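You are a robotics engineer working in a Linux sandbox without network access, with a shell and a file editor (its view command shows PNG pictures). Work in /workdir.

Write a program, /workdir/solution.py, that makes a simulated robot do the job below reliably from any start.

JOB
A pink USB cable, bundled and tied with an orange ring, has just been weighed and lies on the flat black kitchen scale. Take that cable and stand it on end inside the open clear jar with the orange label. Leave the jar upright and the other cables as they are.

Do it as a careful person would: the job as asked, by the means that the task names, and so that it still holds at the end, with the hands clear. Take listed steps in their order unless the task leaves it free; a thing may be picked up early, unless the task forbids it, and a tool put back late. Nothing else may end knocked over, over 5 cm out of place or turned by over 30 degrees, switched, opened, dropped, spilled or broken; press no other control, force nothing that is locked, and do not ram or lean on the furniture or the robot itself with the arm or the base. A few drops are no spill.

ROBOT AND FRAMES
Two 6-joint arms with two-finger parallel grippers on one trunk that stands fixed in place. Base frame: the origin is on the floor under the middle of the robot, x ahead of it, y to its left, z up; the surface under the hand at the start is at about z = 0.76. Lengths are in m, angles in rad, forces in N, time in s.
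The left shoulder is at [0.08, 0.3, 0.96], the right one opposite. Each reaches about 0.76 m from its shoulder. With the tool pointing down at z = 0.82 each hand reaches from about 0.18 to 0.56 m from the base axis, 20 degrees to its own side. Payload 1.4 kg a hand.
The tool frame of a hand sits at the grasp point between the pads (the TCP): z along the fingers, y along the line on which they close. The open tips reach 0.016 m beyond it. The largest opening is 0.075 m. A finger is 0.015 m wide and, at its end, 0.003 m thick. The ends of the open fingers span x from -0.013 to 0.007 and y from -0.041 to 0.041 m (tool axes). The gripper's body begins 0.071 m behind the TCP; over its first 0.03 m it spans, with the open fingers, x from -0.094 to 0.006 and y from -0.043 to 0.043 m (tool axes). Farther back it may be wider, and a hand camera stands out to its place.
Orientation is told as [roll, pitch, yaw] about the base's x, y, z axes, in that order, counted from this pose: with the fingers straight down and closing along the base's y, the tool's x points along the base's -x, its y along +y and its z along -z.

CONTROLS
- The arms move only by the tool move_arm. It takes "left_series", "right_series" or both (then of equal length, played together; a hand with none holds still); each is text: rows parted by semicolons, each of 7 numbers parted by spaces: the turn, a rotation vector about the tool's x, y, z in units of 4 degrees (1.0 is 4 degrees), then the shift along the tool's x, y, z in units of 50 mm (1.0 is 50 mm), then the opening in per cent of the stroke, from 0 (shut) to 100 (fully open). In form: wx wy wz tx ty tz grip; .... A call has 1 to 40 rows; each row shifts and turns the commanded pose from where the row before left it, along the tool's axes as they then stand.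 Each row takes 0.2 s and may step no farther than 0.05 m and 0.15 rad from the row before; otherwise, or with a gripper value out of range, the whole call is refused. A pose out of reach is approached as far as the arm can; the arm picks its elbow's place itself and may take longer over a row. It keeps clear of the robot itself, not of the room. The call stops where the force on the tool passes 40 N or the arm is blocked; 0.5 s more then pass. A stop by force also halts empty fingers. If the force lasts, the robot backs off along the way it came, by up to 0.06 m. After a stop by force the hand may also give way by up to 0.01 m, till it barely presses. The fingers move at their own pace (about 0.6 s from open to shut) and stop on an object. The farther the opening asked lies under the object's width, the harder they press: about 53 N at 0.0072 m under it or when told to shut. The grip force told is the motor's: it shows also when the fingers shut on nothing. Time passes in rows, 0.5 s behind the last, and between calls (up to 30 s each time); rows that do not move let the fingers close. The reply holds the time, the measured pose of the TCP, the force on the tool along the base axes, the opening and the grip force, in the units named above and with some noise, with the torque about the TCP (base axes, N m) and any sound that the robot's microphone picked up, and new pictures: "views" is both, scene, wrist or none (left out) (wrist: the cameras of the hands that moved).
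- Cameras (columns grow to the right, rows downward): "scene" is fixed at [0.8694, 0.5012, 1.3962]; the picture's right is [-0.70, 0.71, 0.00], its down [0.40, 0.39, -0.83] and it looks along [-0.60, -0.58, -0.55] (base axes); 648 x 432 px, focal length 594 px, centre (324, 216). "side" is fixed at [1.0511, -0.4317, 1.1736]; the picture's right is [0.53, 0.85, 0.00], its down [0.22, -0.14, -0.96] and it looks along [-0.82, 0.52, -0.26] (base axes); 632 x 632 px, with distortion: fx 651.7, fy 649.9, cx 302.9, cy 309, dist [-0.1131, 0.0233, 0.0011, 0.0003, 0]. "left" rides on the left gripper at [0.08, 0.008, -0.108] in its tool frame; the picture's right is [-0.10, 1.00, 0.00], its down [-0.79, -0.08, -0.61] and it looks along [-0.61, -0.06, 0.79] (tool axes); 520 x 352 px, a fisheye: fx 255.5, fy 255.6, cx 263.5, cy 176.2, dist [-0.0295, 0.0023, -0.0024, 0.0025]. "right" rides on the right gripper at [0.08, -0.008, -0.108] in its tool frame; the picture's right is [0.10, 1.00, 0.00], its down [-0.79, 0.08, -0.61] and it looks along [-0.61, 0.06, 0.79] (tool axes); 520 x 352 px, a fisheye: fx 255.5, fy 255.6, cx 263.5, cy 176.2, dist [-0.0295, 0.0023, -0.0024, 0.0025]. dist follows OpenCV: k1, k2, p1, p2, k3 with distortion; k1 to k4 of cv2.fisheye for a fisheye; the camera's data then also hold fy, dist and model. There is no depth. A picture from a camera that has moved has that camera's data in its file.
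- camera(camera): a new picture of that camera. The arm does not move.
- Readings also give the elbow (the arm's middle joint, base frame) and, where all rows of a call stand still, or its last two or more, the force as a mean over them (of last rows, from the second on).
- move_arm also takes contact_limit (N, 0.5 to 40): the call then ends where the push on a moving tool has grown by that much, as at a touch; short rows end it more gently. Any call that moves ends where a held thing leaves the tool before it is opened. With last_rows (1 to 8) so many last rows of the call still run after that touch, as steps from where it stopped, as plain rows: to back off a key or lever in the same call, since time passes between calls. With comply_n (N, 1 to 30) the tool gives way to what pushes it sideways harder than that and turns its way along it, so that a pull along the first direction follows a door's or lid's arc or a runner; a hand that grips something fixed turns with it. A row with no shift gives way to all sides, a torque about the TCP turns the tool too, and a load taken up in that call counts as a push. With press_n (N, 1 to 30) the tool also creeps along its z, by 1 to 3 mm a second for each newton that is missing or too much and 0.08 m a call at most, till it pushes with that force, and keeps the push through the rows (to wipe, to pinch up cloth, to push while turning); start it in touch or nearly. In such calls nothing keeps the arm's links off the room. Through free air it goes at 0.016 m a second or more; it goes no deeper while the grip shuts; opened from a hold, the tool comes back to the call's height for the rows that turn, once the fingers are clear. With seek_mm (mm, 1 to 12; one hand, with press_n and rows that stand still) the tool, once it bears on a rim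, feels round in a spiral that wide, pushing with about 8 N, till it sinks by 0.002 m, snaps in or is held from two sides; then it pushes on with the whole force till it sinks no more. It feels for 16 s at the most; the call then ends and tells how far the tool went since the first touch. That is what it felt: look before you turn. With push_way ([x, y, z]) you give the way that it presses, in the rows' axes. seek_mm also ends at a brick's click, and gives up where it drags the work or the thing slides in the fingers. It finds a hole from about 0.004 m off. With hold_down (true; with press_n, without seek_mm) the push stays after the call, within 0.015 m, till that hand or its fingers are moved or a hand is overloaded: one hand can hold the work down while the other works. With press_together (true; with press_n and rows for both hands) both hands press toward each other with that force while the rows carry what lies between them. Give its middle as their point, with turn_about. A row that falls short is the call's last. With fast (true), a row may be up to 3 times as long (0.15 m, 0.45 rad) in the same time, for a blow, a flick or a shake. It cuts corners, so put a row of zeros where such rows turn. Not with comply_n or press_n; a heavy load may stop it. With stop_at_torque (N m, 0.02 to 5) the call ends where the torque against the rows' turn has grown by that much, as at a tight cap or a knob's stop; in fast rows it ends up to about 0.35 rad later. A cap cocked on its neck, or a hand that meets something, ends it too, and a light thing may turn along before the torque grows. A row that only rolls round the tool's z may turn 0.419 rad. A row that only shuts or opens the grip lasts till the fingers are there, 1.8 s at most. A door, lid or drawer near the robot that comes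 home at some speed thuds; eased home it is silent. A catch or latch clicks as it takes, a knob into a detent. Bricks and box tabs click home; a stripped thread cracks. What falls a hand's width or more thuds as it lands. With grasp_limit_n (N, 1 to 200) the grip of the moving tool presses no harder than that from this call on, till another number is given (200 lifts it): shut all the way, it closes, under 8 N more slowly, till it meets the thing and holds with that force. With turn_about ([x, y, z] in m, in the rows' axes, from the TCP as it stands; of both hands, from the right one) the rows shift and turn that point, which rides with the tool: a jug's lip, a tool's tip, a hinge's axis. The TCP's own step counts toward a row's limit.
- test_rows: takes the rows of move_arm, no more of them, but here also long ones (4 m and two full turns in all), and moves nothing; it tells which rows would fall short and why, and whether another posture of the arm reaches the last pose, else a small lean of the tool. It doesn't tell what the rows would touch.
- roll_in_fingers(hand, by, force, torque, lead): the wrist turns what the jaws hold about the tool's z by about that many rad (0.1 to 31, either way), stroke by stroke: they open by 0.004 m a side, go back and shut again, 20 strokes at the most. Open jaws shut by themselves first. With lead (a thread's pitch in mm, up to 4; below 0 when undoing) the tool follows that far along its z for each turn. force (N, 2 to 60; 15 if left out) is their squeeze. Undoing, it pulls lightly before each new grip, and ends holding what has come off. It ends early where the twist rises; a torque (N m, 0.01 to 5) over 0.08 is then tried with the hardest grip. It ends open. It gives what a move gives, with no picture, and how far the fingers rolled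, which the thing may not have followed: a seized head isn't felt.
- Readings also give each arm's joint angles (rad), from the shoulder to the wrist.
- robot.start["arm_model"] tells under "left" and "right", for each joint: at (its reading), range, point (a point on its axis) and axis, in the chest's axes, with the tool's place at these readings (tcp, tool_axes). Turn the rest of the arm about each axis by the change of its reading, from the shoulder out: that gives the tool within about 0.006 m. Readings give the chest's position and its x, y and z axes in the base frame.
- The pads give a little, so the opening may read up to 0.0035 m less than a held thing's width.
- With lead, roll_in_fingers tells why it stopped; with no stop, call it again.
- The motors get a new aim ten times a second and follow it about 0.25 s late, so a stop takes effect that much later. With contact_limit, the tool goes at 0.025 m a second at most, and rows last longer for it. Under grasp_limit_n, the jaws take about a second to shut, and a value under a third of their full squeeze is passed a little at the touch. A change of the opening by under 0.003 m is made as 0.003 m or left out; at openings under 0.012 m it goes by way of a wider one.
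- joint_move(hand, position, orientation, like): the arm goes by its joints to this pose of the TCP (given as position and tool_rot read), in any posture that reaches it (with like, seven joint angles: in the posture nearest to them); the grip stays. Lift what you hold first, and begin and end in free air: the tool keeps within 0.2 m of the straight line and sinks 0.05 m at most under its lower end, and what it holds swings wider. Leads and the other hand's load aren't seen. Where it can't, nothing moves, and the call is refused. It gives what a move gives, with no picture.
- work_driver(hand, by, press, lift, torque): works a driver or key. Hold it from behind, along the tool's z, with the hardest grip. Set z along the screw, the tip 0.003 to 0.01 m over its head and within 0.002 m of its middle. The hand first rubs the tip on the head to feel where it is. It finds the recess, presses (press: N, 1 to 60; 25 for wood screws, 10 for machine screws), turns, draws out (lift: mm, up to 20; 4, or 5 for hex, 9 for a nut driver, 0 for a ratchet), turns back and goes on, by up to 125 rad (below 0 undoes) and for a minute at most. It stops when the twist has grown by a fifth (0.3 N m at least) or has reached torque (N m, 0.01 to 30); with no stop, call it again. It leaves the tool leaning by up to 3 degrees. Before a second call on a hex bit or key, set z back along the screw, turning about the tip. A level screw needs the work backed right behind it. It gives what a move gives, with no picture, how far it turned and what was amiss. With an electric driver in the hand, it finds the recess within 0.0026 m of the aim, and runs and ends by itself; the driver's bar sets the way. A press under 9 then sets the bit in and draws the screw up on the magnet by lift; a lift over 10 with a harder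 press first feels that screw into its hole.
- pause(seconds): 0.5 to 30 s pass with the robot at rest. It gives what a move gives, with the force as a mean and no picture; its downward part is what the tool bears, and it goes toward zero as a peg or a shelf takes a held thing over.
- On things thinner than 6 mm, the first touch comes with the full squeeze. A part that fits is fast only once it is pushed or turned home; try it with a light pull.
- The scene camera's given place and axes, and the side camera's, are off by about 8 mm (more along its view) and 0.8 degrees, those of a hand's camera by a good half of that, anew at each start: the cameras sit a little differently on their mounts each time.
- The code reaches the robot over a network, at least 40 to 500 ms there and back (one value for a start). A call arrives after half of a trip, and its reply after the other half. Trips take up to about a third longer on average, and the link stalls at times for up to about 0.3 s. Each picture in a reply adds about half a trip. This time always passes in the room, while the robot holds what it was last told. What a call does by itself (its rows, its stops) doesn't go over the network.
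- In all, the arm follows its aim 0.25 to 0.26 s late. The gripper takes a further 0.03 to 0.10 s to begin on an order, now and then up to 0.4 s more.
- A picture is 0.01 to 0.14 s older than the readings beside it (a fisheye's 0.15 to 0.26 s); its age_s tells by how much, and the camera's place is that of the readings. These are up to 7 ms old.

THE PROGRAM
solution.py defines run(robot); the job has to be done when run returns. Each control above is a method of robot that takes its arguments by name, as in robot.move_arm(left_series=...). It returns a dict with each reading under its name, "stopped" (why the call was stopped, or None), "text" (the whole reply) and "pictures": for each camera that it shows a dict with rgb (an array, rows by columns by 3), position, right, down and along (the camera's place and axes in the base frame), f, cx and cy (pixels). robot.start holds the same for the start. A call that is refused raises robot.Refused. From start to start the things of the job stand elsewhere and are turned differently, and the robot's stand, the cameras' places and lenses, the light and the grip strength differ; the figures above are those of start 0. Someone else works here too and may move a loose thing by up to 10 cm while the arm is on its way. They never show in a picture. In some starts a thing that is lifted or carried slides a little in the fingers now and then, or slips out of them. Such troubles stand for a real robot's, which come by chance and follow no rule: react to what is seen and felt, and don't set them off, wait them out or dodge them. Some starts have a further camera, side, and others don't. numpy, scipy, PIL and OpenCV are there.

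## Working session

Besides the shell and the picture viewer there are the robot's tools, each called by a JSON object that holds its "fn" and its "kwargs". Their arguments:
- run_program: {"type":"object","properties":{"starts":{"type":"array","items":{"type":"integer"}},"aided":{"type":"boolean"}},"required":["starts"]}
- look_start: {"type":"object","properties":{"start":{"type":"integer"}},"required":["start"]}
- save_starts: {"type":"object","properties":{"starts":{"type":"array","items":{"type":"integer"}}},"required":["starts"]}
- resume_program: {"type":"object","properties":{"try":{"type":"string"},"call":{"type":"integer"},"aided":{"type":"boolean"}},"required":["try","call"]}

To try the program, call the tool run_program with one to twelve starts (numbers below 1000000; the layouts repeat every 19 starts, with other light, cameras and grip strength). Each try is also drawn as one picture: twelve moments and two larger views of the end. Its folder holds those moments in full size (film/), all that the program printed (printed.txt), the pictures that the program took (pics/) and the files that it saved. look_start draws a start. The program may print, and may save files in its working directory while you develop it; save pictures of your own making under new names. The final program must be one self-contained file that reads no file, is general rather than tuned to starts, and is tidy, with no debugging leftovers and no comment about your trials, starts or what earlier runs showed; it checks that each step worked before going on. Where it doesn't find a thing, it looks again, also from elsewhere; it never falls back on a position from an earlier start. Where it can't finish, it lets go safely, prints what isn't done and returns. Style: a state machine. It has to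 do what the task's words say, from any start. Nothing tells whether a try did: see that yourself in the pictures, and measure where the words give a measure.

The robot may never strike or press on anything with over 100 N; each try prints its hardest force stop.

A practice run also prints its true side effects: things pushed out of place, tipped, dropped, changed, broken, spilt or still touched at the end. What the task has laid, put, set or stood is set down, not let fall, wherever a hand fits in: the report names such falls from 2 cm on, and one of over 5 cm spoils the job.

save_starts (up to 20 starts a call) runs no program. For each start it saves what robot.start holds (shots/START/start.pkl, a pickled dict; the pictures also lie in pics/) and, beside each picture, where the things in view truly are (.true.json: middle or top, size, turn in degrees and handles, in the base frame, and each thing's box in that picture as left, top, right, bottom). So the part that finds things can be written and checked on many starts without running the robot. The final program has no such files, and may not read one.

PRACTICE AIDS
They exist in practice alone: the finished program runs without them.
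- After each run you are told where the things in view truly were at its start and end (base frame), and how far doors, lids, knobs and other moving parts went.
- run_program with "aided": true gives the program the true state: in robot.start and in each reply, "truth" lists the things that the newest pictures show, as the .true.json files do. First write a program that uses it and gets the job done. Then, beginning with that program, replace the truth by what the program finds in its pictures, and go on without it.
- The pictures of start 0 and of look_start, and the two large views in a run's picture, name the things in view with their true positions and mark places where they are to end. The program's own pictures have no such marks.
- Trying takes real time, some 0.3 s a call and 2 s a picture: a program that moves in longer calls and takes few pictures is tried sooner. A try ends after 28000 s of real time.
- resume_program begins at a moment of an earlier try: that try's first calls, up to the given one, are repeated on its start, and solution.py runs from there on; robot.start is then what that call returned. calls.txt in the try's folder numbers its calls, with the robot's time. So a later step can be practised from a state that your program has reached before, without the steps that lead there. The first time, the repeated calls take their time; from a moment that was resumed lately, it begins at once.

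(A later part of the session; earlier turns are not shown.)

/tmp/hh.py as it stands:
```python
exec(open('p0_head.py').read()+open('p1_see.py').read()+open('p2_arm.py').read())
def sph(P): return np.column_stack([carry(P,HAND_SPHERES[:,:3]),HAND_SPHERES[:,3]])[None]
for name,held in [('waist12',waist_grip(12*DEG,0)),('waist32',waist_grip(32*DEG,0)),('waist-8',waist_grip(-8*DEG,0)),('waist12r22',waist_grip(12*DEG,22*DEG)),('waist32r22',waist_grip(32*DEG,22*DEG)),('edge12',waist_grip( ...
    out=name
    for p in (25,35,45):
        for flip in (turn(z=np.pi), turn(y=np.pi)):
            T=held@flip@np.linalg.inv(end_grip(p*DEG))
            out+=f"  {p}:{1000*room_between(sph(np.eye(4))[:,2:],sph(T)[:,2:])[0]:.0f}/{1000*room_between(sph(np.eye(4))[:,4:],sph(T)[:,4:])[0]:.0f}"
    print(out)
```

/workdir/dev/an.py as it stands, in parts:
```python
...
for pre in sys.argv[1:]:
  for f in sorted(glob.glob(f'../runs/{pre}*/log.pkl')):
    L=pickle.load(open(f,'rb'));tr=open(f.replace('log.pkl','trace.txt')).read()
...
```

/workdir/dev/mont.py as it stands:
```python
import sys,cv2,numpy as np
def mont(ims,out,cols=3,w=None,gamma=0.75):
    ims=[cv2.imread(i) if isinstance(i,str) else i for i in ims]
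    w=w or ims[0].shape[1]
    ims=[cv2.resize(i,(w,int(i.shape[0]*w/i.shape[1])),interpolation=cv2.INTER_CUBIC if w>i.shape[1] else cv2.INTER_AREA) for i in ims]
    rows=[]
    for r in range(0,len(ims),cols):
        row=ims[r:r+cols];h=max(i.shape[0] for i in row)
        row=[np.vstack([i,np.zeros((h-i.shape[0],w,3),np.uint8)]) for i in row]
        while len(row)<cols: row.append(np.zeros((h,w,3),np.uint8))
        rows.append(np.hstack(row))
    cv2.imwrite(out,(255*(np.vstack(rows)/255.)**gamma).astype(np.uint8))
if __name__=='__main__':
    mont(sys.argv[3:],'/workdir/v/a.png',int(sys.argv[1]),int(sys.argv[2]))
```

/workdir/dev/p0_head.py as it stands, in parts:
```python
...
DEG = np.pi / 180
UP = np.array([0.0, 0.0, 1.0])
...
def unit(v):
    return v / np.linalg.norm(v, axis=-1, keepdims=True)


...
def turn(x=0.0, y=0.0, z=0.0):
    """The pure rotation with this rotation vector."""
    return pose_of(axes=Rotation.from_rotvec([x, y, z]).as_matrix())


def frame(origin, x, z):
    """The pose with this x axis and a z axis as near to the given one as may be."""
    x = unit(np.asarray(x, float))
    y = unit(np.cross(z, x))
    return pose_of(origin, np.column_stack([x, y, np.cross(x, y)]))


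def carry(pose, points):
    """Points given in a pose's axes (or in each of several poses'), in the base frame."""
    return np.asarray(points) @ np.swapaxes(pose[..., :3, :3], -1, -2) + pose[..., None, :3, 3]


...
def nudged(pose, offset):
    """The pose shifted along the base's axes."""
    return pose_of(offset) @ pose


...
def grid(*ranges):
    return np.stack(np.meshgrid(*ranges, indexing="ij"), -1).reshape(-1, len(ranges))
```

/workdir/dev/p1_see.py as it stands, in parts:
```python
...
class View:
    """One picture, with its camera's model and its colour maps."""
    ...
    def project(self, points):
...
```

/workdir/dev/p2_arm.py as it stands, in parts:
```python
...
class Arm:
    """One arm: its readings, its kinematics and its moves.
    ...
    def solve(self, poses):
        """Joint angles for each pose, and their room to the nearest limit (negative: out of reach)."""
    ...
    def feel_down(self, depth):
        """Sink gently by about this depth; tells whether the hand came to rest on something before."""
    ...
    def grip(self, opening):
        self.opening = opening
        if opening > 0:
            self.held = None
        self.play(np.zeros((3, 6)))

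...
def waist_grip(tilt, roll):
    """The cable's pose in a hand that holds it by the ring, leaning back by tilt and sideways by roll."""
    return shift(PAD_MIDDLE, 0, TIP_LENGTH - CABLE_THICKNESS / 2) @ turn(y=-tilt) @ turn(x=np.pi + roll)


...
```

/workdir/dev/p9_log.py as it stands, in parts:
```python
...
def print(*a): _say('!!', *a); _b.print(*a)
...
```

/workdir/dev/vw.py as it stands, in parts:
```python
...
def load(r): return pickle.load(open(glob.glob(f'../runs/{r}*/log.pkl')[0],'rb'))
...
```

```bash
cd /workdir; cut -c1-190 runs/014_start40/trace.txt | head -130
```

```text
!! FAULT slide_waist True
== survey t=0.0
   l glide 2.5s [0.37  0.303 0.996] err [ 1  0 -6] 1d gap 0.075
   r glide 2.6s [ 0.365 -0.302  0.996] err [-2  1 -5] 1d gap 0.075
   l sweep 2.9s [0.369 0.271 1.046] err [-1  1  6] 0d gap 0.075 q [  0 -11 103  56  74 -25]
   r sweep 2.9s [ 0.372 -0.272  1.044] err [ 2 -2  4] 1d gap 0.075 q [  0 -11 103  55  74 -25]
  #0 scene cable ([0.567, -0.099, 0.785], -90.0, [0.778, 0.791]) jar ([0.501, 0.216, 0.828], 0)
  #1 side cable ([0.567, -0.099, 0.785], -90.0, [0.778, 0.791]) jar ([0.501, 0.216, 0.828], 0)
  #2 left cable ([0.567, -0.099, 0.785], -90.0, [0.778, 0.791]) jar ([0.501, 0.216, 0.828], 0)
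  #3 right cable ([0.567, -0.099, 0.785], -90.0, [0.778, 0.791]) jar ([0.501, 0.216, 0.828], 0)
     find_jar#0: [0.496 0.201 0.898] up [-0.007  0.017] score 0.57
     find_jar#1: None
     find_jar#2: [0.504 0.222 0.911] up [-0.052 -0.035] score 0.84
     find_jar#3: None
     lying_cables#0: [(array([ 0.563, -0.102,  0.784]), 1.06)]
     lying_cables#1: []
     lying_cables#2: [(array([ 0.581, -0.108,  0.784]), 0.76)]
     lying_cables#3: [(array([ 0.565, -0.086,  0.784]), 0.82)]
== reach t=10.9
   r sweep 9.0s [ 0.544 -0.105  0.876] err [-2  2  7] 1d gap 0.075 q [ 14  50  59  62  79 103]
  #4 right cable ([0.567, -0.099, 0.785], -90.0, [0.778, 0.791]) jar ([0.501, 0.216, 0.828], 0)
     lying_cables#4: [(array([ 0.568, -0.102,  0.784]), 1.07)]
     sight_cable#4: [ 0.566 -0.099  0.789] moved [-1  3  4] tool [-14  14  88] ax [0.971 0.062 0.231]
  #5 scene cable ([0.567, -0.099, 0.785], -90.0, [0.778, 0.791]) jar ([0.501, 0.216, 0.828], 0)
     find_jar#5: [0.496 0.201 0.899] up [-0.01   0.013] score 0.45
== grasp t=19.9
   r glide 3.5s [ 0.567 -0.099  0.834] err [1 1 0] 1d gap 0.055
  #6 right cable ([0.567, -0.099, 0.785], -90.0, [0.778, 0.791]) jar ([0.501, 0.216, 0.828], 0)
     sight_cable#6: [ 0.571 -0.103  0.788] moved [ 4 -4  0] tool [-27   4  37] ax [ 0.857 -0.001  0.516]
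   r glide 1.9s [ 0.569 -0.104  0.814] err [-2  0 -1] 1d gap 0.055
   r feel_down 5.8s [ 0.572 -0.102  0.798] (0.05,) went [  3   2 -16] F [-4.13, -0.85, 5.17] gap 0.0551
  #7 right cable ([0.567, -0.099, 0.785], -90.0, [0.778, 0.791]) jar ([0.501, 0.216, 0.828], 0)
     sight_cable#7: [ 0.572 -0.103  0.786] moved [ 2  0 -2] tool [-7  1  9] ax [ 0.839 -0.001  0.544]
   r grip 1.5s [ 0.57  -0.103  0.797] (0.034,) went [-2  0 -1] F [-0.58, -0.34, 3.2] gap 0.0341
   r feel_down 1.6s [ 0.571 -0.103  0.797] (0.008,) went [0 0 0] F [-0.64, -0.7, 4.41] gap 0.0342
   r grip 1.6s [ 0.577 -0.099  0.806] (0.0,) went [6 4 9] F [-1.33, -0.32, 4.97] gap 0.0191
   r glide 1.8s [ 0.556 -0.108  0.804] err [  9   0 -70] 2d gap 0.0
!! GRASP: the right arm was stopped: stopped in row 3 (right hand): the held thing left the tool; the commanded pose is now the measured one
== recover t=40.5
   r glide 1.9s [ 0.547 -0.109  0.866] err [-1 -1 -8] 1d gap 0.0
== survey t=42.4
   r sweep 6.0s [ 0.371 -0.267  1.048] err [1 3 8] 1d gap 0.0 q [  1 -10 102  56  73 -25]
  #8 scene cable ([0.587, -0.086, 0.785], -108.0, [0.778, 0.791]) jar ([0.501, 0.216, 0.828], 0)
  #9 side cable ([0.587, -0.086, 0.785], -108.0, [0.778, 0.791]) jar ([0.501, 0.216, 0.828], 0)
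  #10 left cable ([0.587, -0.086, 0.785], -108.0, [0.778, 0.791]) jar ([0.501, 0.216, 0.828], 0)
  #11 right cable ([0.587, -0.086, 0.785], -108.0, [0.778, 0.791]) jar ([0.501, 0.216, 0.828], 0)
     find_jar#8: [0.496 0.202 0.898] up [-0.006  0.016] score 0.58
     find_jar#9: None
     find_jar#10: [0.505 0.222 0.91 ] up [-0.05  -0.032] score 0.87
     find_jar#11: None
     lying_cables#8: [(array([ 0.584, -0.09 ,  0.784]), 1.05)]
     lying_cables#9: []
     lying_cables#10: [(array([ 0.599, -0.089,  0.784]), 0.77)]
     lying_cables#11: [(array([ 0.581, -0.083,  0.784]), 0.73)]
== reach t=48.4
   r sweep 6.6s [ 0.555 -0.105  0.868] err [-5 -5  0] 1d gap 0.0747 q [ 28  50  61  47  99 -47]
  #12 right cable ([0.587, -0.086, 0.785], -108.0, [0.778, 0.791]) jar ([0.501, 0.216, 0.828], 0)
     lying_cables#12: [(array([ 0.584, -0.087,  0.784]), 1.06)]
     sight_cable#12: [ 0.582 -0.09   0.785] moved [-2 -3  0] tool [-10  11  87] ax [-0.987 -0.025  0.161]
  #13 scene cable ([0.587, -0.086, 0.785], -108.0, [0.778, 0.791]) jar ([0.501, 0.216, 0.828], 0)
     find_jar#13: [0.488 0.235 0.878] up [-0.016  0.007] score 0.35
== grasp t=55.0
   r glide 3.3s [ 0.581 -0.092  0.83 ] err [3 1 2] 1d gap 0.0547
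  #14 right cable ([0.587, -0.086, 0.785], -108.0, [0.778, 0.791]) jar ([0.501, 0.216, 0.828], 0)
     sight_cable#14: [ 0.585 -0.089  0.783] moved [ 2  1 -2] tool [ 1 16 45] ax [ 0.987  0.009 -0.158]
   r glide 3.1s [ 0.58  -0.093  0.806] err [ 0  0 -2] 0d gap 0.0547
   r feel_down 6.3s [ 0.581 -0.092  0.801] (0.05,) went [ 1  0 -5] F [-0.1, -0.04, 4.1] gap 0.0547
  #15 right cable ([0.587, -0.086, 0.785], -108.0, [0.778, 0.791]) jar ([0.501, 0.216, 0.828], 0)
     sight_cable#15: [ 0.586 -0.09   0.781] moved [ 2 -1 -2] tool [-1  4 21] ax [ 0.99   0.003 -0.143]
   r glide 5.4s [ 0.581 -0.092  0.816] err [0 0 2] 0d gap 0.0547
   r glide 1.2s [ 0.581 -0.093  0.815] err [0 1 2] 0d gap 0.0547
   r feel_down 6.0s [ 0.586 -0.09   0.802] (0.05,) went [  5   3 -14] F [-0.54, 0.19, 4.24] gap 0.0546
  #16 right cable ([0.587, -0.086, 0.785], -108.0, [0.778, 0.791]) jar ([0.501, 0.216, 0.828], 0)
     sight_cable#16: [ 0.587 -0.09   0.781] moved [1 0 0] tool [ 3  8 19] ax [ 0.988 -0.002 -0.157]
   r glide 5.3s [ 0.586 -0.09   0.812] err [ 0  0 -2] 0d gap 0.0547
   r glide 1.1s [ 0.581 -0.094  0.811] err [-1  0 -2] 0d gap 0.0547
   r feel_down 6.2s [ 0.587 -0.09   0.802] (0.05,) went [  6   4 -10] F [-1.2, -0.14, 4.3] gap 0.0547
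  #17 right cable ([0.587, -0.086, 0.785], -108.0, [0.778, 0.791]) jar ([0.501, 0.216, 0.828], 0)
     sight_cable#17: [ 0.587 -0.091  0.781] moved [ 0 -1  0] tool [ 4  8 19] ax [ 0.985 -0.007 -0.173]
   r glide 4.0s [ 0.588 -0.09   0.813] err [ 1  0 -1] 0d gap 0.0547
   r glide 4.8s [ 0.582 -0.095  0.812] err [ 0  0 -1] 0d gap 0.0547
!! GRASP: the finger tips do not get beside the ring
== recover t=101.7
   r glide 3.1s [ 0.557 -0.102  0.869] err [-2 -1  1] 0d gap 0.0547
== survey t=104.8
   r sweep 3.3s [ 0.376 -0.27   1.047] err [6 0 7] 1d gap 0.0547 q [  0  -9 102  56  73 -26]
  #18 scene cable ([0.587, -0.086, 0.785], -108.0, [0.778, 0.791]) jar ([0.501, 0.216, 0.828], 0)
  #19 side cable ([0.587, -0.086, 0.785], -108.0, [0.778, 0.791]) jar ([0.501, 0.216, 0.828], 0)
  #20 left cable ([0.587, -0.086, 0.785], -108.0, [0.778, 0.791]) jar ([0.501, 0.216, 0.828], 0)
  #21 right cable ([0.587, -0.086, 0.785], -108.0, [0.778, 0.791]) jar ([0.501, 0.216, 0.828], 0)
     find_jar#18: [0.496 0.202 0.898] up [-0.006  0.016] score 0.58
     find_jar#19: None
     find_jar#20: [0.504 0.222 0.91 ] up [-0.051 -0.034] score 0.85
     find_jar#21: None
     lying_cables#18: [(array([ 0.584, -0.09 ,  0.784]), 1.05)]
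     lying_cables#19: []
     lying_cables#20: [(array([ 0.599, -0.088,  0.784]), 0.78)]
     lying_cables#21: []
== reach t=108.1
   r sweep 6.7s [ 0.56  -0.103  0.869] err [-7 -2  1] 2d gap 0.0747 q [ 28  52  58  49  98 -47]
  #22 right cable ([0.587, -0.086, 0.785], -108.0, [0.778, 0.791]) jar ([0.501, 0.216, 0.828], 0)
     lying_cables#22: [(array([ 0.584, -0.087,  0.784]), 1.06)]
     sight_cable#22: [ 0.583 -0.09   0.785] moved [-2 -3  1] tool [-6 14 86] ax [-0.986 -0.013  0.165]
  #23 scene cable ([0.587, -0.086, 0.785], -108.0, [0.778, 0.791]) jar ([0.501, 0.216, 0.828], 0)
     find_jar#23: [0.489 0.23  0.881] up [-0.011  0.009] score 0.37
== grasp t=114.8
   r glide 3.3s [ 0.579 -0.095  0.829] err [ 1 -1  0] 1d gap 0.0547
  #24 right cable ([0.587, -0.086, 0.785], -108.0, [0.778, 0.791]) jar ([0.501, 0.216, 0.828], 0)
     sight_cable#24: [ 0.585 -0.089  0.783] moved [ 2  1 -2] tool [-2 14 44] ax [ 0.989  0.008 -0.147]
   r glide 3.1s [ 0.581 -0.092  0.807] err [ 1  1 -1] 0d gap 0.0547
   r feel_down 6.4s [ 0.581 -0.092  0.801] (0.05,) went [ 0  0 -6] F [-3.57, -1.87, 4.34] gap 0.0547
  #25 right cable ([0.587, -0.086, 0.785], -108.0, [0.778, 0.791]) jar ([0.501, 0.216, 0.828], 0)
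     sight_cable#25: [ 0.586 -0.089  0.781] moved [ 1  0 -2] tool [-1  5 21] ax [ 0.988  0.002 -0.152]
   r glide 4.0s [ 0.581 -0.091  0.812] err [ 0  0 -1] 0d gap 0.0547
   r glide 1.2s [ 0.582 -0.092  0.813] err [1 0 0] 0d gap 0.0547
   r feel_down 6.1s [ 0.585 -0.09   0.802] (0.05,) went [  4   3 -11] F [1.25, 0.8, 4.37] gap 0.0546
  #26 right cable ([0.587, -0.086, 0.785], -108.0, [0.778, 0.791]) jar ([0.501, 0.216, 0.828], 0)
     sight_cable#26: [ 0.586 -0.09   0.781] moved [ 1 -1  0] tool [ 3  7 19] ax [ 0.986 -0.007 -0.165]
   r glide 5.3s [ 0.587 -0.089  0.817] err [2 0 3] 1d gap 0.0547
   r glide 4.8s [ 0.582 -0.093  0.816] err [0 1 3] 0d gap 0.0547
   r feel_down 6.0s [ 0.585 -0.092  0.801] (0.05,) went [  3   1 -15] F [-0.03, 0.9, 4.27] gap 0.0547
  #27 right cable ([0.587, -0.086, 0.785], -108.0, [0.778, 0.791]) jar ([0.501, 0.216, 0.828], 0)
     sight_cable#27: [ 0.587 -0.091  0.78 ] moved [ 1 -1 -1] tool [ 1  6 20] ax [ 0.988 -0.008 -0.154]
   r glide 4.0s [ 0.584 -0.093  0.81 ] err [-1 -1 -3] 1d gap 0.0547
   r glide 1.3s [ 0.583 -0.093  0.813] err [1 1 0] 0d gap 0.0547
!! GRASP: the finger tips do not get beside the ring
== recover t=160.3
   r glide 1.9s [ 0.564 -0.103  0.872] err [ 5 -1  3] 1d gap 0.0547
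== survey t=162.2
   r sweep 3.3s [ 0.373 -0.272  1.045] err [ 3 -2  5] 1d gap 0.0547 q [  0 -10 102  56  73 -27]
```

View /workdir/runs/014_start40/film.png

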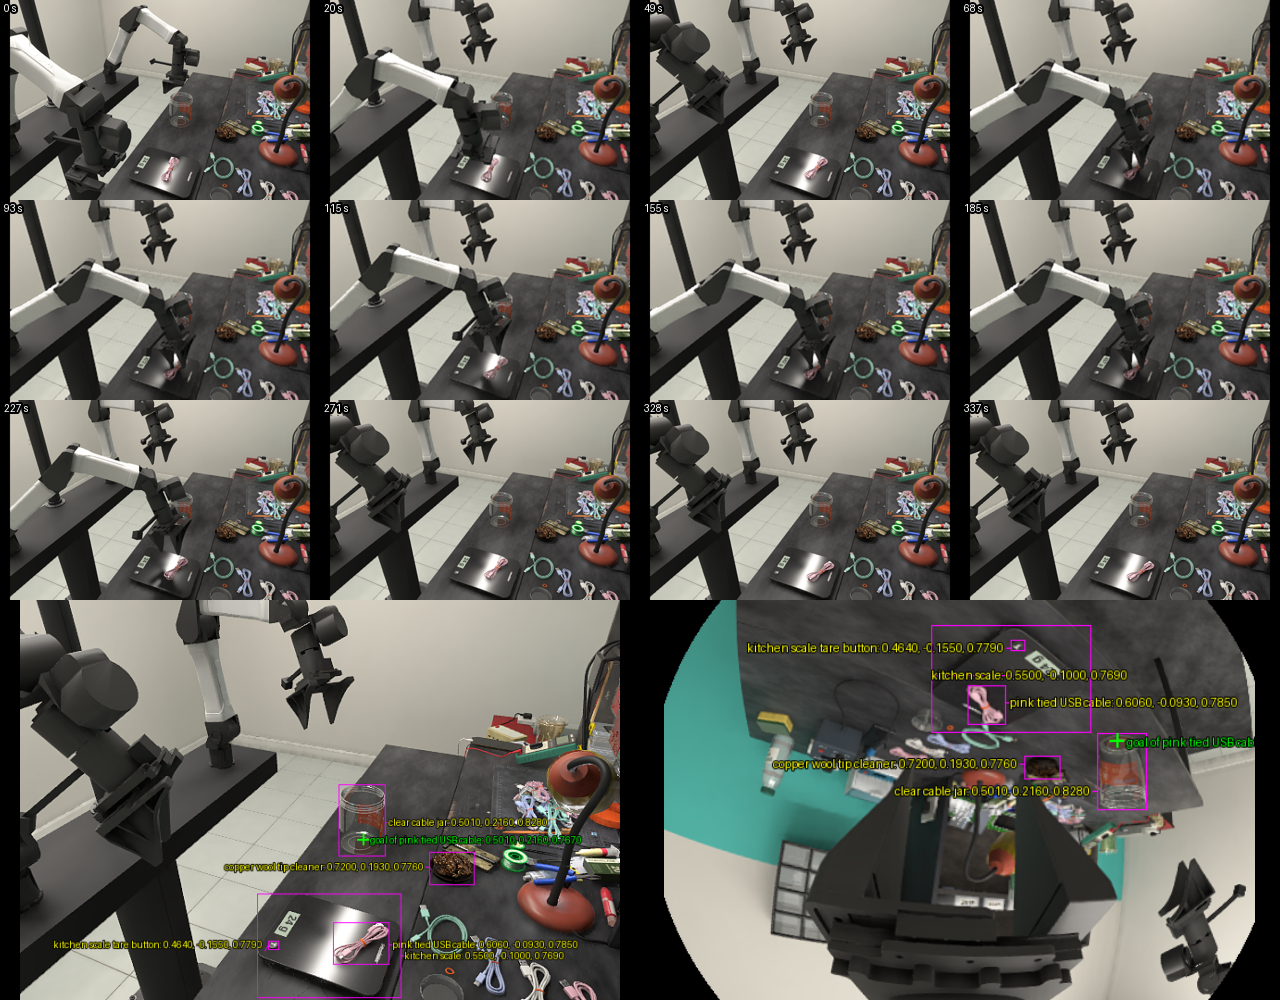

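```bash
cd /workdir/dev; cat > g1.py <<'E'
"""grasp statistics"""
from vw import *
import re
rows=[]
for pre in sys.argv[1:]:
  for f in sorted(glob.glob(f'../runs/{pre}*/log.pkl')):
    L=pickle.load(open(f,'rb'));tr=open(f.replace('log.pkl','trace.txt')).read()
    for m in re.finditer(r'sight_cable#(\d+): [^\n]* tool (\[[^\]]*\]) ax (\[[^\]]*\])\n[^\n]*grip[^\n]*\n[^\n]*feel_down[^\n]*\n[^\n]*grip [^\n]*\(0.0,\) went (\[[^\]]*\])[^\n]*gap (\S+)\n[^\n]*gap (\S+)',tr):
        e=L[int(m[1])];P=e['poses'][e['cam']];C=e['calls'][0][2]
        rows.append((round(np.degrees(np.arcsin(abs(P[2,1])))),f.split('/')[2],e['cam'][0],np.round(C[:2,3],2),'tilt',round(np.degrees(np.arcsin(P[2,0]))),'tool',m[2],'ax',m[3],'went',m[4],'gap',m[5],m[6]))
for r in sorted(rows,key=lambda r:r[0]): print(*r)
E
python3 g1.py 01[1-4]; python3 - <<'E'
import pickle,numpy as np
s=pickle.load(open('/workdir/shots/0/start.pkl','rb'));m=s['arm_model']['right']
print(np.degrees(m['range']).round(),np.round(m['point'],3),m['tcp'])
E
```

```text
0 011_start18 r [ 0.47 -0.1 ] tilt 3 tool [-4  1 13] ax [ 1.    -0.003  0.017] went [0 0 0] gap 0.0213 0.0213
0 011_start20 r [ 0.52 -0.14] tilt 12 tool [-5  0 11] ax [ 0.976 -0.006  0.218] went [1 1 0] gap 0.0228 0.0224
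0 011_start21 r [ 0.57 -0.1 ] tilt 23 tool [-5  0 10] ax [ 0.932 -0.008  0.364] went [0 0 0] gap 0.0216 0.0216
0 011_start22 r [ 0.47 -0.1 ] tilt 3 tool [-2  2  9] ax [0.999 0.002 0.051] went [-1  0  0] gap 0.0213 0.0213
0 011_start23 r [ 0.52 -0.16] tilt 12 tool [-4  5  9] ax [0.977 0.006 0.214] went [1 0 0] gap 0.0198 0.0198
0 011_start26 r [ 0.52 -0.2 ] tilt 12 tool [-3 -1 -4] ax [0.981 0.005 0.195] went [1 1 0] gap 0.0196 0.0196
0 012_start1001 r [ 0.52 -0.09] tilt 12 tool [-4 -1 -2] ax [ 0.981 -0.002  0.193] went [1 1 0] gap 0.0234 0.0234
0 012_start11204 r [ 0.51 -0.1 ] tilt 12 tool [-7 -1  6] ax [0.983 0.009 0.182] went [-1  1  0] gap 0.0221 0.0221
0 012_start23405 r [ 0.52 -0.14] tilt 12 tool [-6  0  2] ax [ 0.982 -0.005  0.188] went [1 0 0] gap 0.023 0.0227
0 012_start2502 r [ 0.52 -0.1 ] tilt 12 tool [-8 -2 11] ax [ 0.981 -0.004  0.192] went [0 0 0] gap 0.0203 0.0203
0 012_start345609 r [ 0.47 -0.1 ] tilt 3 tool [-5  1 16] ax [ 0.999 -0.002  0.034] went [0 0 0] gap 0.02 0.02
0 012_start40506 r [ 0.47 -0.21] tilt 12 tool [-5 -2  2] ax [ 0.981 -0.002  0.193] went [-1 -1  1] gap 0.0228 0.0228
0 012_start7303 r [ 0.52 -0.2 ] tilt 12 tool [-6 -1 10] ax [ 0.98  -0.002  0.2  ] went [1 1 0] gap 0.0194 0.0194
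0 012_start77707 r [ 0.52 -0.15] tilt 12 tool [-5 -3  7] ax [ 0.983 -0.006  0.182] went [0 0 1] gap 0.0194 0.0194
0 012_start789011 r [ 0.47 -0.19] tilt 12 tool [-7  0 21] ax [0.979 0.003 0.202] went [0 0 0] gap 0.0227 0.0227
0 012_start901212 r [ 0.51 -0.15] tilt 12 tool [-5  4 13] ax [ 0.975 -0.009  0.221] went [-1  0  0] gap 0.0205 0.0205
0 013_start32 r [ 0.5 -0.1] tilt 12 tool [-6 -1 -1] ax [ 0.981 -0.01   0.192] went [1 0 0] gap 0.0228 0.0228
0 013_start34 r [ 0.52 -0.15] tilt 12 tool [-4 -1  7] ax [0.978 0.002 0.206] went [0 1 0] gap 0.0201 0.0201
0 013_start34 r [ 0.48 -0.19] tilt 12 tool [-5  0  8] ax [0.989 0.012 0.145] went [-1 -1  0] gap 0.0192 0.0192
0 013_start35 r [ 0.52 -0.14] tilt 12 tool [-5  0  1] ax [0.985 0.    0.175] went [1 0 0] gap 0.0242 0.0242
0 013_start35 l [0.45 0.3 ] tilt 3 tool [-2 -3 -6] ax [ 0.992 -0.003  0.13 ] went [0 0 0] gap 0.0125 0.0125
0 013_start36 r [ 0.48 -0.2 ] tilt 12 tool [-7  1 21] ax [0.98  0.    0.198] went [-1  0  0] gap 0.0209 0.0209
0 013_start38 r [ 0.52 -0.15] tilt 12 tool [-3  1  6] ax [0.973 0.005 0.23 ] went [1 1 0] gap 0.02 0.02
0 014_start34 r [ 0.52 -0.15] tilt 12 tool [-4 -1  7] ax [0.979 0.001 0.202] went [0 0 0] gap 0.0204 0.0201
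0 014_start35 r [ 0.52 -0.14] tilt 12 tool [-5 -5  1] ax [0.984 0.032 0.178] went [0 0 0] gap 0.0242 0.0242
0 014_start38 r [ 0.52 -0.15] tilt 12 tool [-4  1  6] ax [0.974 0.005 0.226] went [0 0 0] gap 0.0195 0.0195
0 014_start39 r [ 0.52 -0.15] tilt 12 tool [-5  5  1] ax [ 0.978 -0.019  0.206] went [0 1 0] gap 0.0226 0.0226
0 014_start40 r [ 0.57 -0.1 ] tilt 34 tool [-7  1  9] ax [ 0.839 -0.001  0.544] went [6 4 9] gap 0.0191 0.0
0 014_start41 r [ 0.47 -0.1 ] tilt 3 tool [-5  1 11] ax [0.998 0.002 0.059] went [-1  0  0] gap 0.0203 0.0203
0 014_start43 r [ 0.52 -0.16] tilt 12 tool [-5 -3 10] ax [0.986 0.005 0.168] went [1 0 0] gap 0.0195 0.0195
0 014_start44 r [ 0.52 -0.14] tilt 12 tool [-3  0 -5] ax [0.978 0.007 0.208] went [1 1 0] gap 0.0249 0.0249
1 011_start19 r [ 0.51 -0.15] tilt 12 tool [-6 -2 15] ax [0.975 0.002 0.223] went [0 0 0] gap 0.0208 0.0205
1 011_start24 r [ 0.51 -0.14] tilt 12 tool [-6 -4  4] ax [0.987 0.015 0.161] went [0 0 0] gap 0.0223 0.0223
1 011_start25 r [ 0.52 -0.15] tilt 12 tool [-5 -3  7] ax [ 0.978 -0.003  0.209] went [0 0 0] gap 0.0216 0.0216
1 011_start27 r [ 0.52 -0.16] tilt 12 tool [-7 -2  7] ax [0.982 0.003 0.187] went [2 1 1] gap 0.0194 0.0194
1 012_start123408 r [ 0.47 -0.1 ] tilt 3 tool [-3  4  3] ax [ 0.999 -0.005  0.052] went [0 0 0] gap 0.0206 0.0206
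1 013_start32 r [ 0.52 -0.09] tilt 12 tool [-5 -5 -1] ax [ 0.982 -0.017  0.19 ] went [0 0 0] gap 0.0232 0.0232
1 013_start37 r [ 0.47 -0.1 ] tilt 2 tool [-3  4  3] ax [ 1.    -0.005  0.011] went [0 0 0] gap 0.0191 0.0191
1 013_start39 r [ 0.52 -0.14] tilt 12 tool [-3 -1  0] ax [0.979 0.007 0.202] went [0 0 0] gap 0.0218 0.0218
1 014_start37 r [ 0.47 -0.1 ] tilt 2 tool [-2  7  5] ax [ 1.    -0.008  0.009] went [-2 -1  0] gap 0.0189 0.0189
1 014_start42 r [ 0.52 -0.15] tilt 12 tool [-5 -2 12] ax [ 0.978 -0.004  0.211] went [0 1 0] gap 0.0211 0.0207
1 014_start43 r [ 0.52 -0.15] tilt 12 tool [-6 -7  7] ax [ 0.984 -0.001  0.178] went [0 0 0] gap 0.021 0.021
2 014_start36 r [ 0.48 -0.2 ] tilt 11 tool [-4  7 21] ax [ 0.983 -0.003  0.184] went [0 0 0] gap 0.0194 0.0194
5 011_start10 r [ 0.57 -0.15] tilt 12 tool [-9 -1  9] ax [0.982 0.01  0.188] went [0 1 0] gap 0.023 0.0217
5 012_start567810 r [ 0.56 -0.15] tilt 12 tool [-2 -2  4] ax [0.98  0.004 0.198] went [-1  1  1] gap 0.0194 0.0194
5 013_start33 r [ 0.56 -0.15] tilt 13 tool [-6 -1  8] ax [0.977 0.011 0.211] went [0 1 0] gap 0.0203 0.0203
5 014_start35 l [0.44 0.27] tilt 3 tool [-2 -2  6] ax [0.999 0.006 0.048] went [0 0 0] gap 0.0191 0.0191
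6 014_start33 r [ 0.56 -0.15] tilt 13 tool [-6 -5  8] ax [0.979 0.003 0.203] went [-1  0 -1] gap 0.02 0.02
10 011_start28 r [ 0.57 -0.14] tilt 12 tool [-5 -5 10] ax [0.981 0.005 0.194] went [1 0 0] gap 0.0195 0.0195
10 014_start33 l [0.57 0.01] tilt 12 tool [-7  1 20] ax [0.984 0.004 0.181] went [ 1 -1  0] gap 0.0205 0.0205
10 014_start44 r [ 0.52 -0.13] tilt -10 tool [ 0  2 -8] ax [ 0.984 -0.004 -0.177] went [-1  0 -1] gap 0.0123 0.0123
12 013_start33 l [ 0.53 -0.03] tilt 12 tool [-9  6 14] ax [ 0.992 -0.015  0.126] went [0 0 0] gap 0.0208 0.0208
23 014_start40 r [ 0.59 -0.09] tilt -9 tool [ 4  6 19] ax [ 0.985 -0.003 -0.172] went [6 2 4] gap 0.0 0.0551
[[-148.  173.]
 [ -88.  118.]
 [   0.    0.]
 [   2.  175.]
 [ -88.   88.]
 [   2.  178.]
 [-118.  118.]] [[ 0.06  -0.3   -0.041]
 [ 0.08  -0.3    0.   ]
 [ 0.08  -0.3    0.   ]
 [ 0.199 -0.301  0.236]
 [ 0.441 -0.302  0.164]
 [ 0.479 -0.302  0.09 ]
 [ 0.439 -0.302  0.055]] [0.3934, -0.3019, -0.0756]
```

```bash
cd /workdir/dev; grep -n -A12 "== verify" ../runs/014_start3[4567]/trace.txt | grep -E "find_jar|standing|==" | cut -c1-150; python3 vw.py f 3 r014_start40 4 6 7 14 15 16
```

```text
../runs/014_start34/trace.txt:69:== verify t=74.2
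../runs/014_start34/trace.txt-72-     find_jar#15: [0.472 0.127 0.903] up [-0.001  0.04 ] score 0.70
../runs/014_start34/trace.txt-73-     standing_share#15: 0.55
../runs/014_start34/trace.txt-74-== finish t=75.6
../runs/014_start35/trace.txt:69:== verify t=73.8
../runs/014_start35/trace.txt-72-     find_jar#15: [0.427 0.129 0.909] up [-0.047  0.011] score 0.79
../runs/014_start35/trace.txt-73-     standing_share#15: 0.04
../runs/014_start35/trace.txt-74-== survey t=75.1
../runs/014_start35/trace.txt-80-     find_jar#16: [0.443 0.116 0.91 ] up [-0.022 -0.015] score 0.30
../runs/014_start35/trace.txt-81-     find_jar#17: None
../runs/014_start35/trace.txt:157:== verify t=158.2
../runs/014_start35/trace.txt-160-     find_jar#35: [0.414 0.145 0.906] up [-0.006 -0.035] score 0.78
../runs/014_start35/trace.txt-161-     standing_share#35: 0.94
../runs/014_start35/trace.txt-162-== finish t=159.6
../runs/014_start36/trace.txt:82:== verify t=88.4
../runs/014_start36/trace.txt-85-     find_jar#18: [0.438 0.02  0.908] up [-0.038 -0.014] score 0.79
../runs/014_start36/trace.txt-86-     standing_share#18: 1.0
../runs/014_start36/trace.txt-87-== finish t=90.0
../runs/014_start37/trace.txt:73:== verify t=81.7
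../runs/014_start37/trace.txt-76-     find_jar#17: [0.442 0.152 0.909] up [-0.04   0.005] score 0.79
../runs/014_start37/trace.txt-77-     standing_share#17: 0.55
../runs/014_start37/trace.txt-78-== survey t=83.1
../runs/014_start37/trace.txt-84-     find_jar#18: [0.423 0.156 0.9  ] up [-0.008  0.014] score 0.69
../runs/014_start37/trace.txt-85-     find_jar#19: [0.439 0.145 0.915] up [ 0.    -0.002] score 0.27
```

View /workdir/v/a.png

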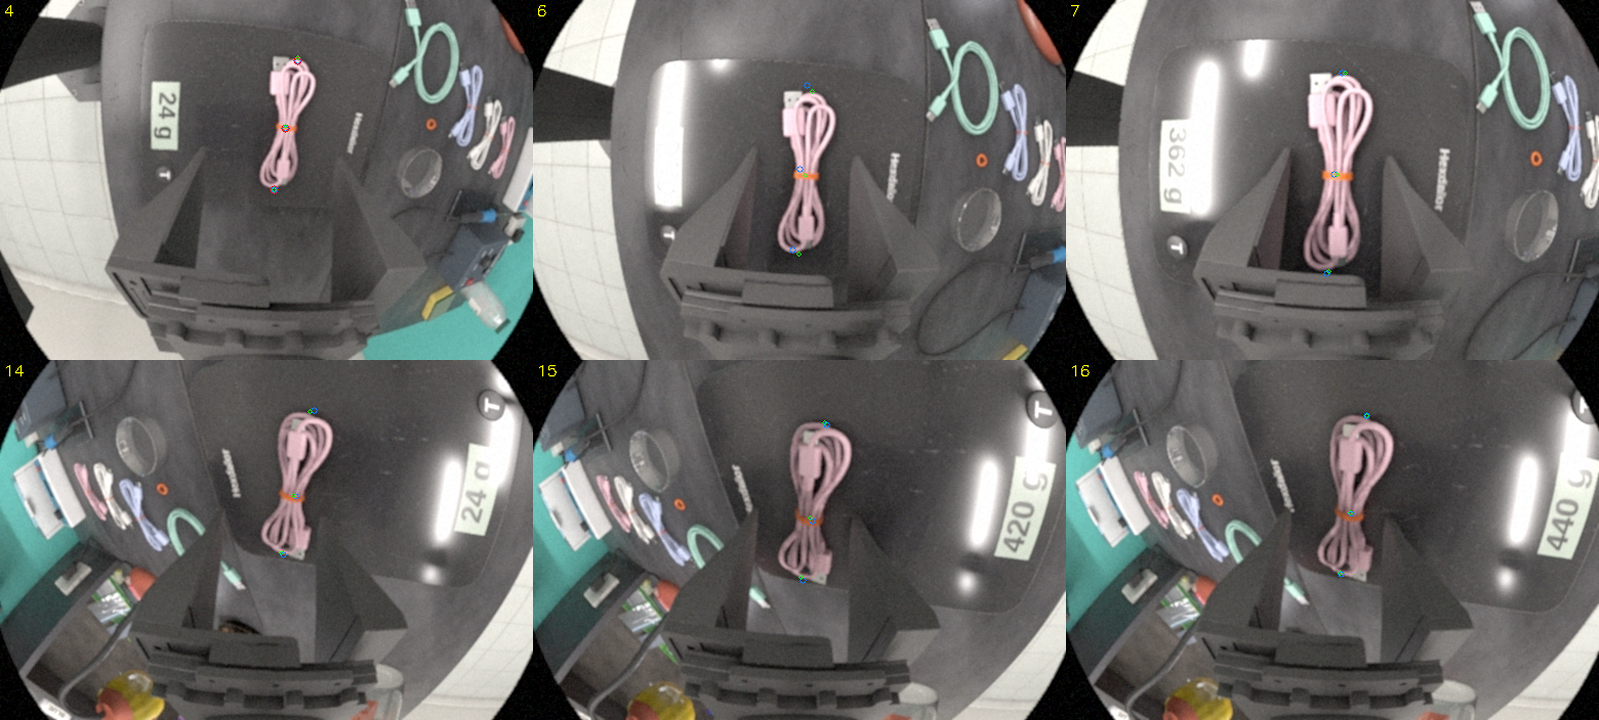

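```bash
cd /workdir/dev; cat > g2.py <<'E'
exec(open('p0_head.py').read()+open('p1_see.py').read()+open('p2_arm.py').read())
import pickle,types
s=pickle.load(open('/workdir/shots/0/start.pkl','rb'))
rb=types.SimpleNamespace(start=s);arms=[Arm(rb,x,dict(s)) for x in('left','right')]
def ok(cable,tilts,rolls,skews):
    L=grid(np.array(tilts)*DEG,np.array(rolls)*DEG,np.array(skews)*DEG)
    G=np.array([waist_grip(t,r)@turn(z=k) for t,r,k in L])
    for a in arms[::-1]:
        for c in (cable,cable@turn(z=np.pi)):
            g=c@np.linalg.inv(G);up=g.copy();up[:,2,3]+=0.04
            if np.minimum(a.solve(g)[1],a.solve(up)[1]).max()>0: return True
    return False
for name,env in dict(A=([3,12,22],[0,-6,6,-12,12],[0]),B=([3,12,22],[0,-6,6,-12,12],[0,-20,20]),C=([-28,-18,-8,12,22],[0,-12,12],[0,-20,20])).items():
  for y in (-0.2,-0.1,-0.02):
    out=f'{name} y={y}:'
    for yaw in (90,110,130,70,45,0):
        lo,hi=0.5,0.72
        for _ in range(6):
            m=(lo+hi)/2
            if ok(nudged(turn(z=yaw*DEG),(m,y,0.785)),*env): lo=m
            else: hi=m
        out+=f'  {yaw}:{lo:.3f}'
    print(out)
E
python3 g2.py
```

```text
A y=-0.2:  90:0.624  110:0.624  130:0.668  70:0.665  45:0.541  0:0.517
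A y=-0.1:  90:0.620  110:0.586  130:0.620  70:0.527  45:0.500  0:0.500
A y=-0.02:  90:0.603  110:0.558  130:0.562  70:0.545  45:0.538  0:0.500
B y=-0.2:  90:0.665  110:0.668  130:0.668  70:0.665  45:0.675  0:0.538
B y=-0.1:  90:0.620  110:0.620  130:0.620  70:0.620  45:0.521  0:0.527
B y=-0.02:  90:0.603  110:0.603  130:0.613  70:0.603  45:0.593  0:0.527
C y=-0.2:  90:0.665  110:0.668  130:0.668  70:0.665  45:0.675  0:0.662
C y=-0.1:  90:0.631  110:0.620  130:0.631  70:0.634  45:0.634  0:0.634
C y=-0.02:  90:0.603  110:0.603  130:0.613  70:0.603  45:0.600  0:0.600
```

```bash
cd /workdir/dev; sed -i "s/^for name,env in dict(.*$/for name,env in dict(D=([-18,-8,3,12,20],[0,-6,6,-12,12],[0]),E=([-28,-18,-8,3,12,20],[0,-6,6,-12,12],[0]),F=([-18,-8,3,12,20],[0,-6,6,-12,12],[0,-15,15])).items():/; s/for yaw in (90,110,130,70,45,0)/for yaw in (90,110,130,155,0,25,45,70)/; s/lo,hi=0.5,0.72/lo,hi=0.45,0.72/" g2.py; python3 g2.py; sed -i "s/^for name,held in \[.*$/for name,held in [(f'waist{t},{r}{f}',waist_grip(t*DEG,r*DEG)@turn(z=np.pi*f)) for t in (-8,-18,-28) for r in (0,12) for f in (0,1)]:/" /tmp/hh.py; python3 /tmp/hh.py
```

```text
D y=-0.2:  90:0.623  110:0.623  130:0.665  155:0.623  0:0.606  25:0.610  45:0.623  70:0.661
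D y=-0.1:  90:0.619  110:0.585  130:0.619  155:0.598  0:0.589  25:0.572  45:0.589  70:0.602
D y=-0.02:  90:0.598  110:0.555  130:0.560  155:0.564  0:0.555  25:0.589  45:0.547  70:0.560
E y=-0.2:  90:0.623  110:0.623  130:0.665  155:0.661  0:0.652  25:0.657  45:0.661  70:0.661
E y=-0.1:  90:0.619  110:0.585  130:0.619  155:0.631  0:0.631  25:0.623  45:0.636  70:0.631
E y=-0.02:  90:0.598  110:0.577  130:0.577  155:0.593  0:0.602  25:0.589  45:0.598  70:0.598
F y=-0.2:  90:0.652  110:0.657  130:0.665  155:0.627  0:0.619  25:0.623  45:0.627  70:0.661
F y=-0.1:  90:0.644  110:0.606  130:0.619  155:0.640  0:0.598  25:0.589  45:0.598  70:0.627
F y=-0.02:  90:0.598  110:0.589  130:0.598  155:0.589  0:0.564  25:0.589  45:0.577  70:0.606
waist-8,00  25:30/30  25:30/30  35:33/33  35:33/33  45:37/37  45:37/37
waist-8,01  25:22/37  25:22/37  35:22/35  35:22/35  45:19/33  45:19/33
waist-8,120  25:34/34  25:27/27  35:39/40  35:26/26  45:38/47  45:27/27
waist-8,121  25:21/36  25:22/40  35:22/31  35:21/40  45:19/26  45:20/41
waist-18,00  25:10/10  25:10/10  35:15/15  35:15/15  45:21/21  45:21/21
waist-18,01  25:30/55  25:30/55  35:29/52  35:29/52  45:27/50  45:27/50
waist-18,120  25:15/15  25:7/7  35:19/19  35:8/8  45:23/23  45:11/11
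waist-18,121  25:29/54  25:30/57  35:30/49  35:29/57  45:27/43  45:28/57
waist-28,00  25:-8/-8  25:-8/-8  35:-3/-3  35:-3/-3  45:-3/-3  45:-3/-3
waist-28,01  25:37/71  25:37/71  35:37/69  35:37/69  45:35/66  45:35/66
waist-28,120  25:-4/-4  25:-11/-11  35:-5/-5  35:-8/-8  45:-1/-1  45:-5/-5
waist-28,121  25:37/70  25:37/73  35:38/65  35:37/73  45:35/60  45:35/72
```

```bash
cd /workdir/dev; cat > g3.py <<'E'
from vw import *
import re
rows=[]
for f in sorted(glob.glob('../runs/01[1-4]*/log.pkl')):
    L=pickle.load(open(f,'rb'));tr=open(f.replace('log.pkl','trace.txt')).read()
    for m in re.finditer(r'sight_cable#(\d+): [^\n]* tool (\[[^\]]*\]) ax (\[[^\]]*\])\n[^\n]*grip[^\n]*\n[^\n]*feel_down[^\n]*\n[^\n]*grip [^\n]*\(0.0,\) went (\[[^\]]*\])[^\n]*gap (\S+)\n[^\n]*gap (\S+)',tr):
        e=L[int(m[1])];P=e['poses'][e['cam']];C=e['calls'][0][2];V=View(e['pic'])
        if abs(P[2,1])>0.1 or float(m[6])<0.016: continue
        C=frame(C[:3,3],C[:3,0]*[1,1,0],UP)
        tilt=np.arcsin(P[2,0]);goal=C@np.linalg.inv(waist_grip(tilt,0));miss=goal[:3,3]-P[:3,3]
        ray=unit(C[:3,3]-V.position);m2=miss-ray*miss[2]/ray[2]
        rows.append((1000*miss@C[:3,0],1000*miss[2],1000*m2@C[:3,0],1000*float(m[5]),np.degrees(tilt)))
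R=np.array(rows);R=R[np.argsort(R[:,2])];print(R.round(1));print(np.corrcoef(R.T).round(2))
E
python3 g3.py
```

```text
Traceback (most recent call last):
  File "/workdir/dev/g3.py", line 10, in <module>
    tilt=np.arcsin(P[2,0]);goal=C@np.linalg.inv(waist_grip(tilt,0));miss=goal[:3,3]-P[:3,3]
                                                ^^^^^^^^^^
NameError: name 'waist_grip' is not defined
```

```bash
cd /workdir/dev; sed -i "s/^import re$/import re\nexec(open('p2_arm.py').read())/" g3.py; python3 g3.py
```

```text
[[ -4.    9.9  -9.   22.8  11.9]
 [ -2.3  13.2  -8.8  19.6  12.1]
 [ -3.6  10.2  -8.7  23.2  12.1]
 [ -1.6  14.2  -8.7  24.9  12. ]
 [ -2.4  11.4  -8.1  23.4  11.9]
 [ -2.7   8.4  -6.9  24.2  11.8]
 [ -2.8   8.   -6.7  24.2  11.8]
 [ -3.3   6.8  -6.6  23.   12. ]
 [ -2.5   8.3  -6.6  22.6  11.8]
 [ -2.9   7.5  -6.5  22.8  12.2]
 [ -1.4   9.2  -5.9  21.8  12.2]
 [ -3.    4.8  -5.3  22.3  11.9]
 [ -4.9  -0.2  -4.8  23.   12. ]
 [ -3.2   2.8  -4.5  22.1  12. ]
 [  0.5   6.7  -4.1  19.1   2.4]
 [ -3.1   1.8  -3.9  19.4  12. ]
 [  1.1   6.7  -3.5  20.6   2.7]
 [ -2.4   1.8  -3.2  21.   12.1]
 [ -1.9   2.6  -3.1  19.4  11.9]
 [ -1.8   2.3  -2.9  21.6  12.1]
 [ -2.5   0.6  -2.8  20.3  12.9]
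 [ -3.4  -2.3  -2.3  20.3  12. ]
 [ -0.9   2.8  -2.2  20.1  11.9]
 [ -0.3   3.1  -1.7  19.5  12. ]
 [  0.1   3.5  -1.5  20.   12.2]
 [ -1.6  -0.5  -1.4  19.4  11.9]
 [  1.8   4.6  -1.3  18.9   1.8]
 [ -0.8   1.1  -1.2  19.2  12.2]
 [ -0.1   2.5  -1.2  20.4  12. ]
 [  1.3   5.4  -1.1  19.4  11.8]
 [ -1.3  -0.6  -1.   19.5  12. ]
 [ -1.   -1.4  -0.7  21.6  22.9]
 [  2.2   3.6  -0.2  19.1   2.7]
 [  0.2   0.3   0.1  19.8  11.9]
 [ -0.9  -2.4   0.1  21.1  12.2]
 [ -0.7  -1.4   0.2  20.3   3.2]
 [ -0.2  -1.6   0.5  22.8  12. ]
 [  1.6   0.9   1.   21.3   3. ]
 [ -0.1  -3.3   1.3  20.5  12. ]
 [ -0.6  -5.9   1.8  20.8  12.1]
 [ -0.1  -3.9   2.4  21.3   2.9]
 [ -1.  -11.5   3.6  22.7  12.3]
 [ -0.3  -7.    4.   20.    2.9]
 [ -0.7 -11.5   4.   20.9  12.1]
 [  2.6 -11.2   7.   19.4  11.5]]
[[ 1.   -0.33  0.67 -0.56 -0.48]
 [-0.33  1.   -0.92  0.35  0.02]
 [ 0.67 -0.92  1.   -0.52 -0.21]
 [-0.56  0.35 -0.52  1.    0.29]
 [-0.48  0.02 -0.21  0.29  1.  ]]
```

```bash
cd /workdir/dev; cat > g4.py <<'E'
from vw import *
R=[]
for f in sorted(glob.glob('../runs/01[0-9]*/log.pkl')):
    L=pickle.load(open(f,'rb'))
    for n,e in enumerate(L):
        if e['state']=='verify':
            for name,a,r in e['calls']:
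                if name=='standing_share': R.append((round(float(r),2),f.split('/')[2],n,e,a[0]))
R.sort(key=lambda r:r[0]);print([r[:3] for r in R[:10]])
pickle.dump(R,open('/tmp/ver.pkl','wb'))
ims=[]
for r in R[:6]:
    V=View(r[3]['pic']);c=V.project(carry(r[4],[[0,0,-0.06]]))[0].astype(int);x0,y0=max(c[0]-80,0),max(c[1]-90,0)
    for im in (V.rgb.astype(np.uint8)[:,:,::-1],cv2.cvtColor((V.pink*255).astype(np.uint8),cv2.COLOR_GRAY2BGR)): ims.append(im[y0:y0+180,x0:x0+160].copy())
mont(ims,'/workdir/v/a.png',6,260)
E
python3 g4.py
```

```text
[(0.04, '014_start35', 15), (0.55, '014_start34', 15), (0.55, '014_start37', 17), (0.71, '010_start8', 24), (0.85, '011_start23', 20), (0.86, '012_start345609', 19), (0.88, '012_start123408', 19), (0.9, '012_start40506', 22), (0.91, '012_start1001', 19), (0.91, '012_start789011', 19)]
```

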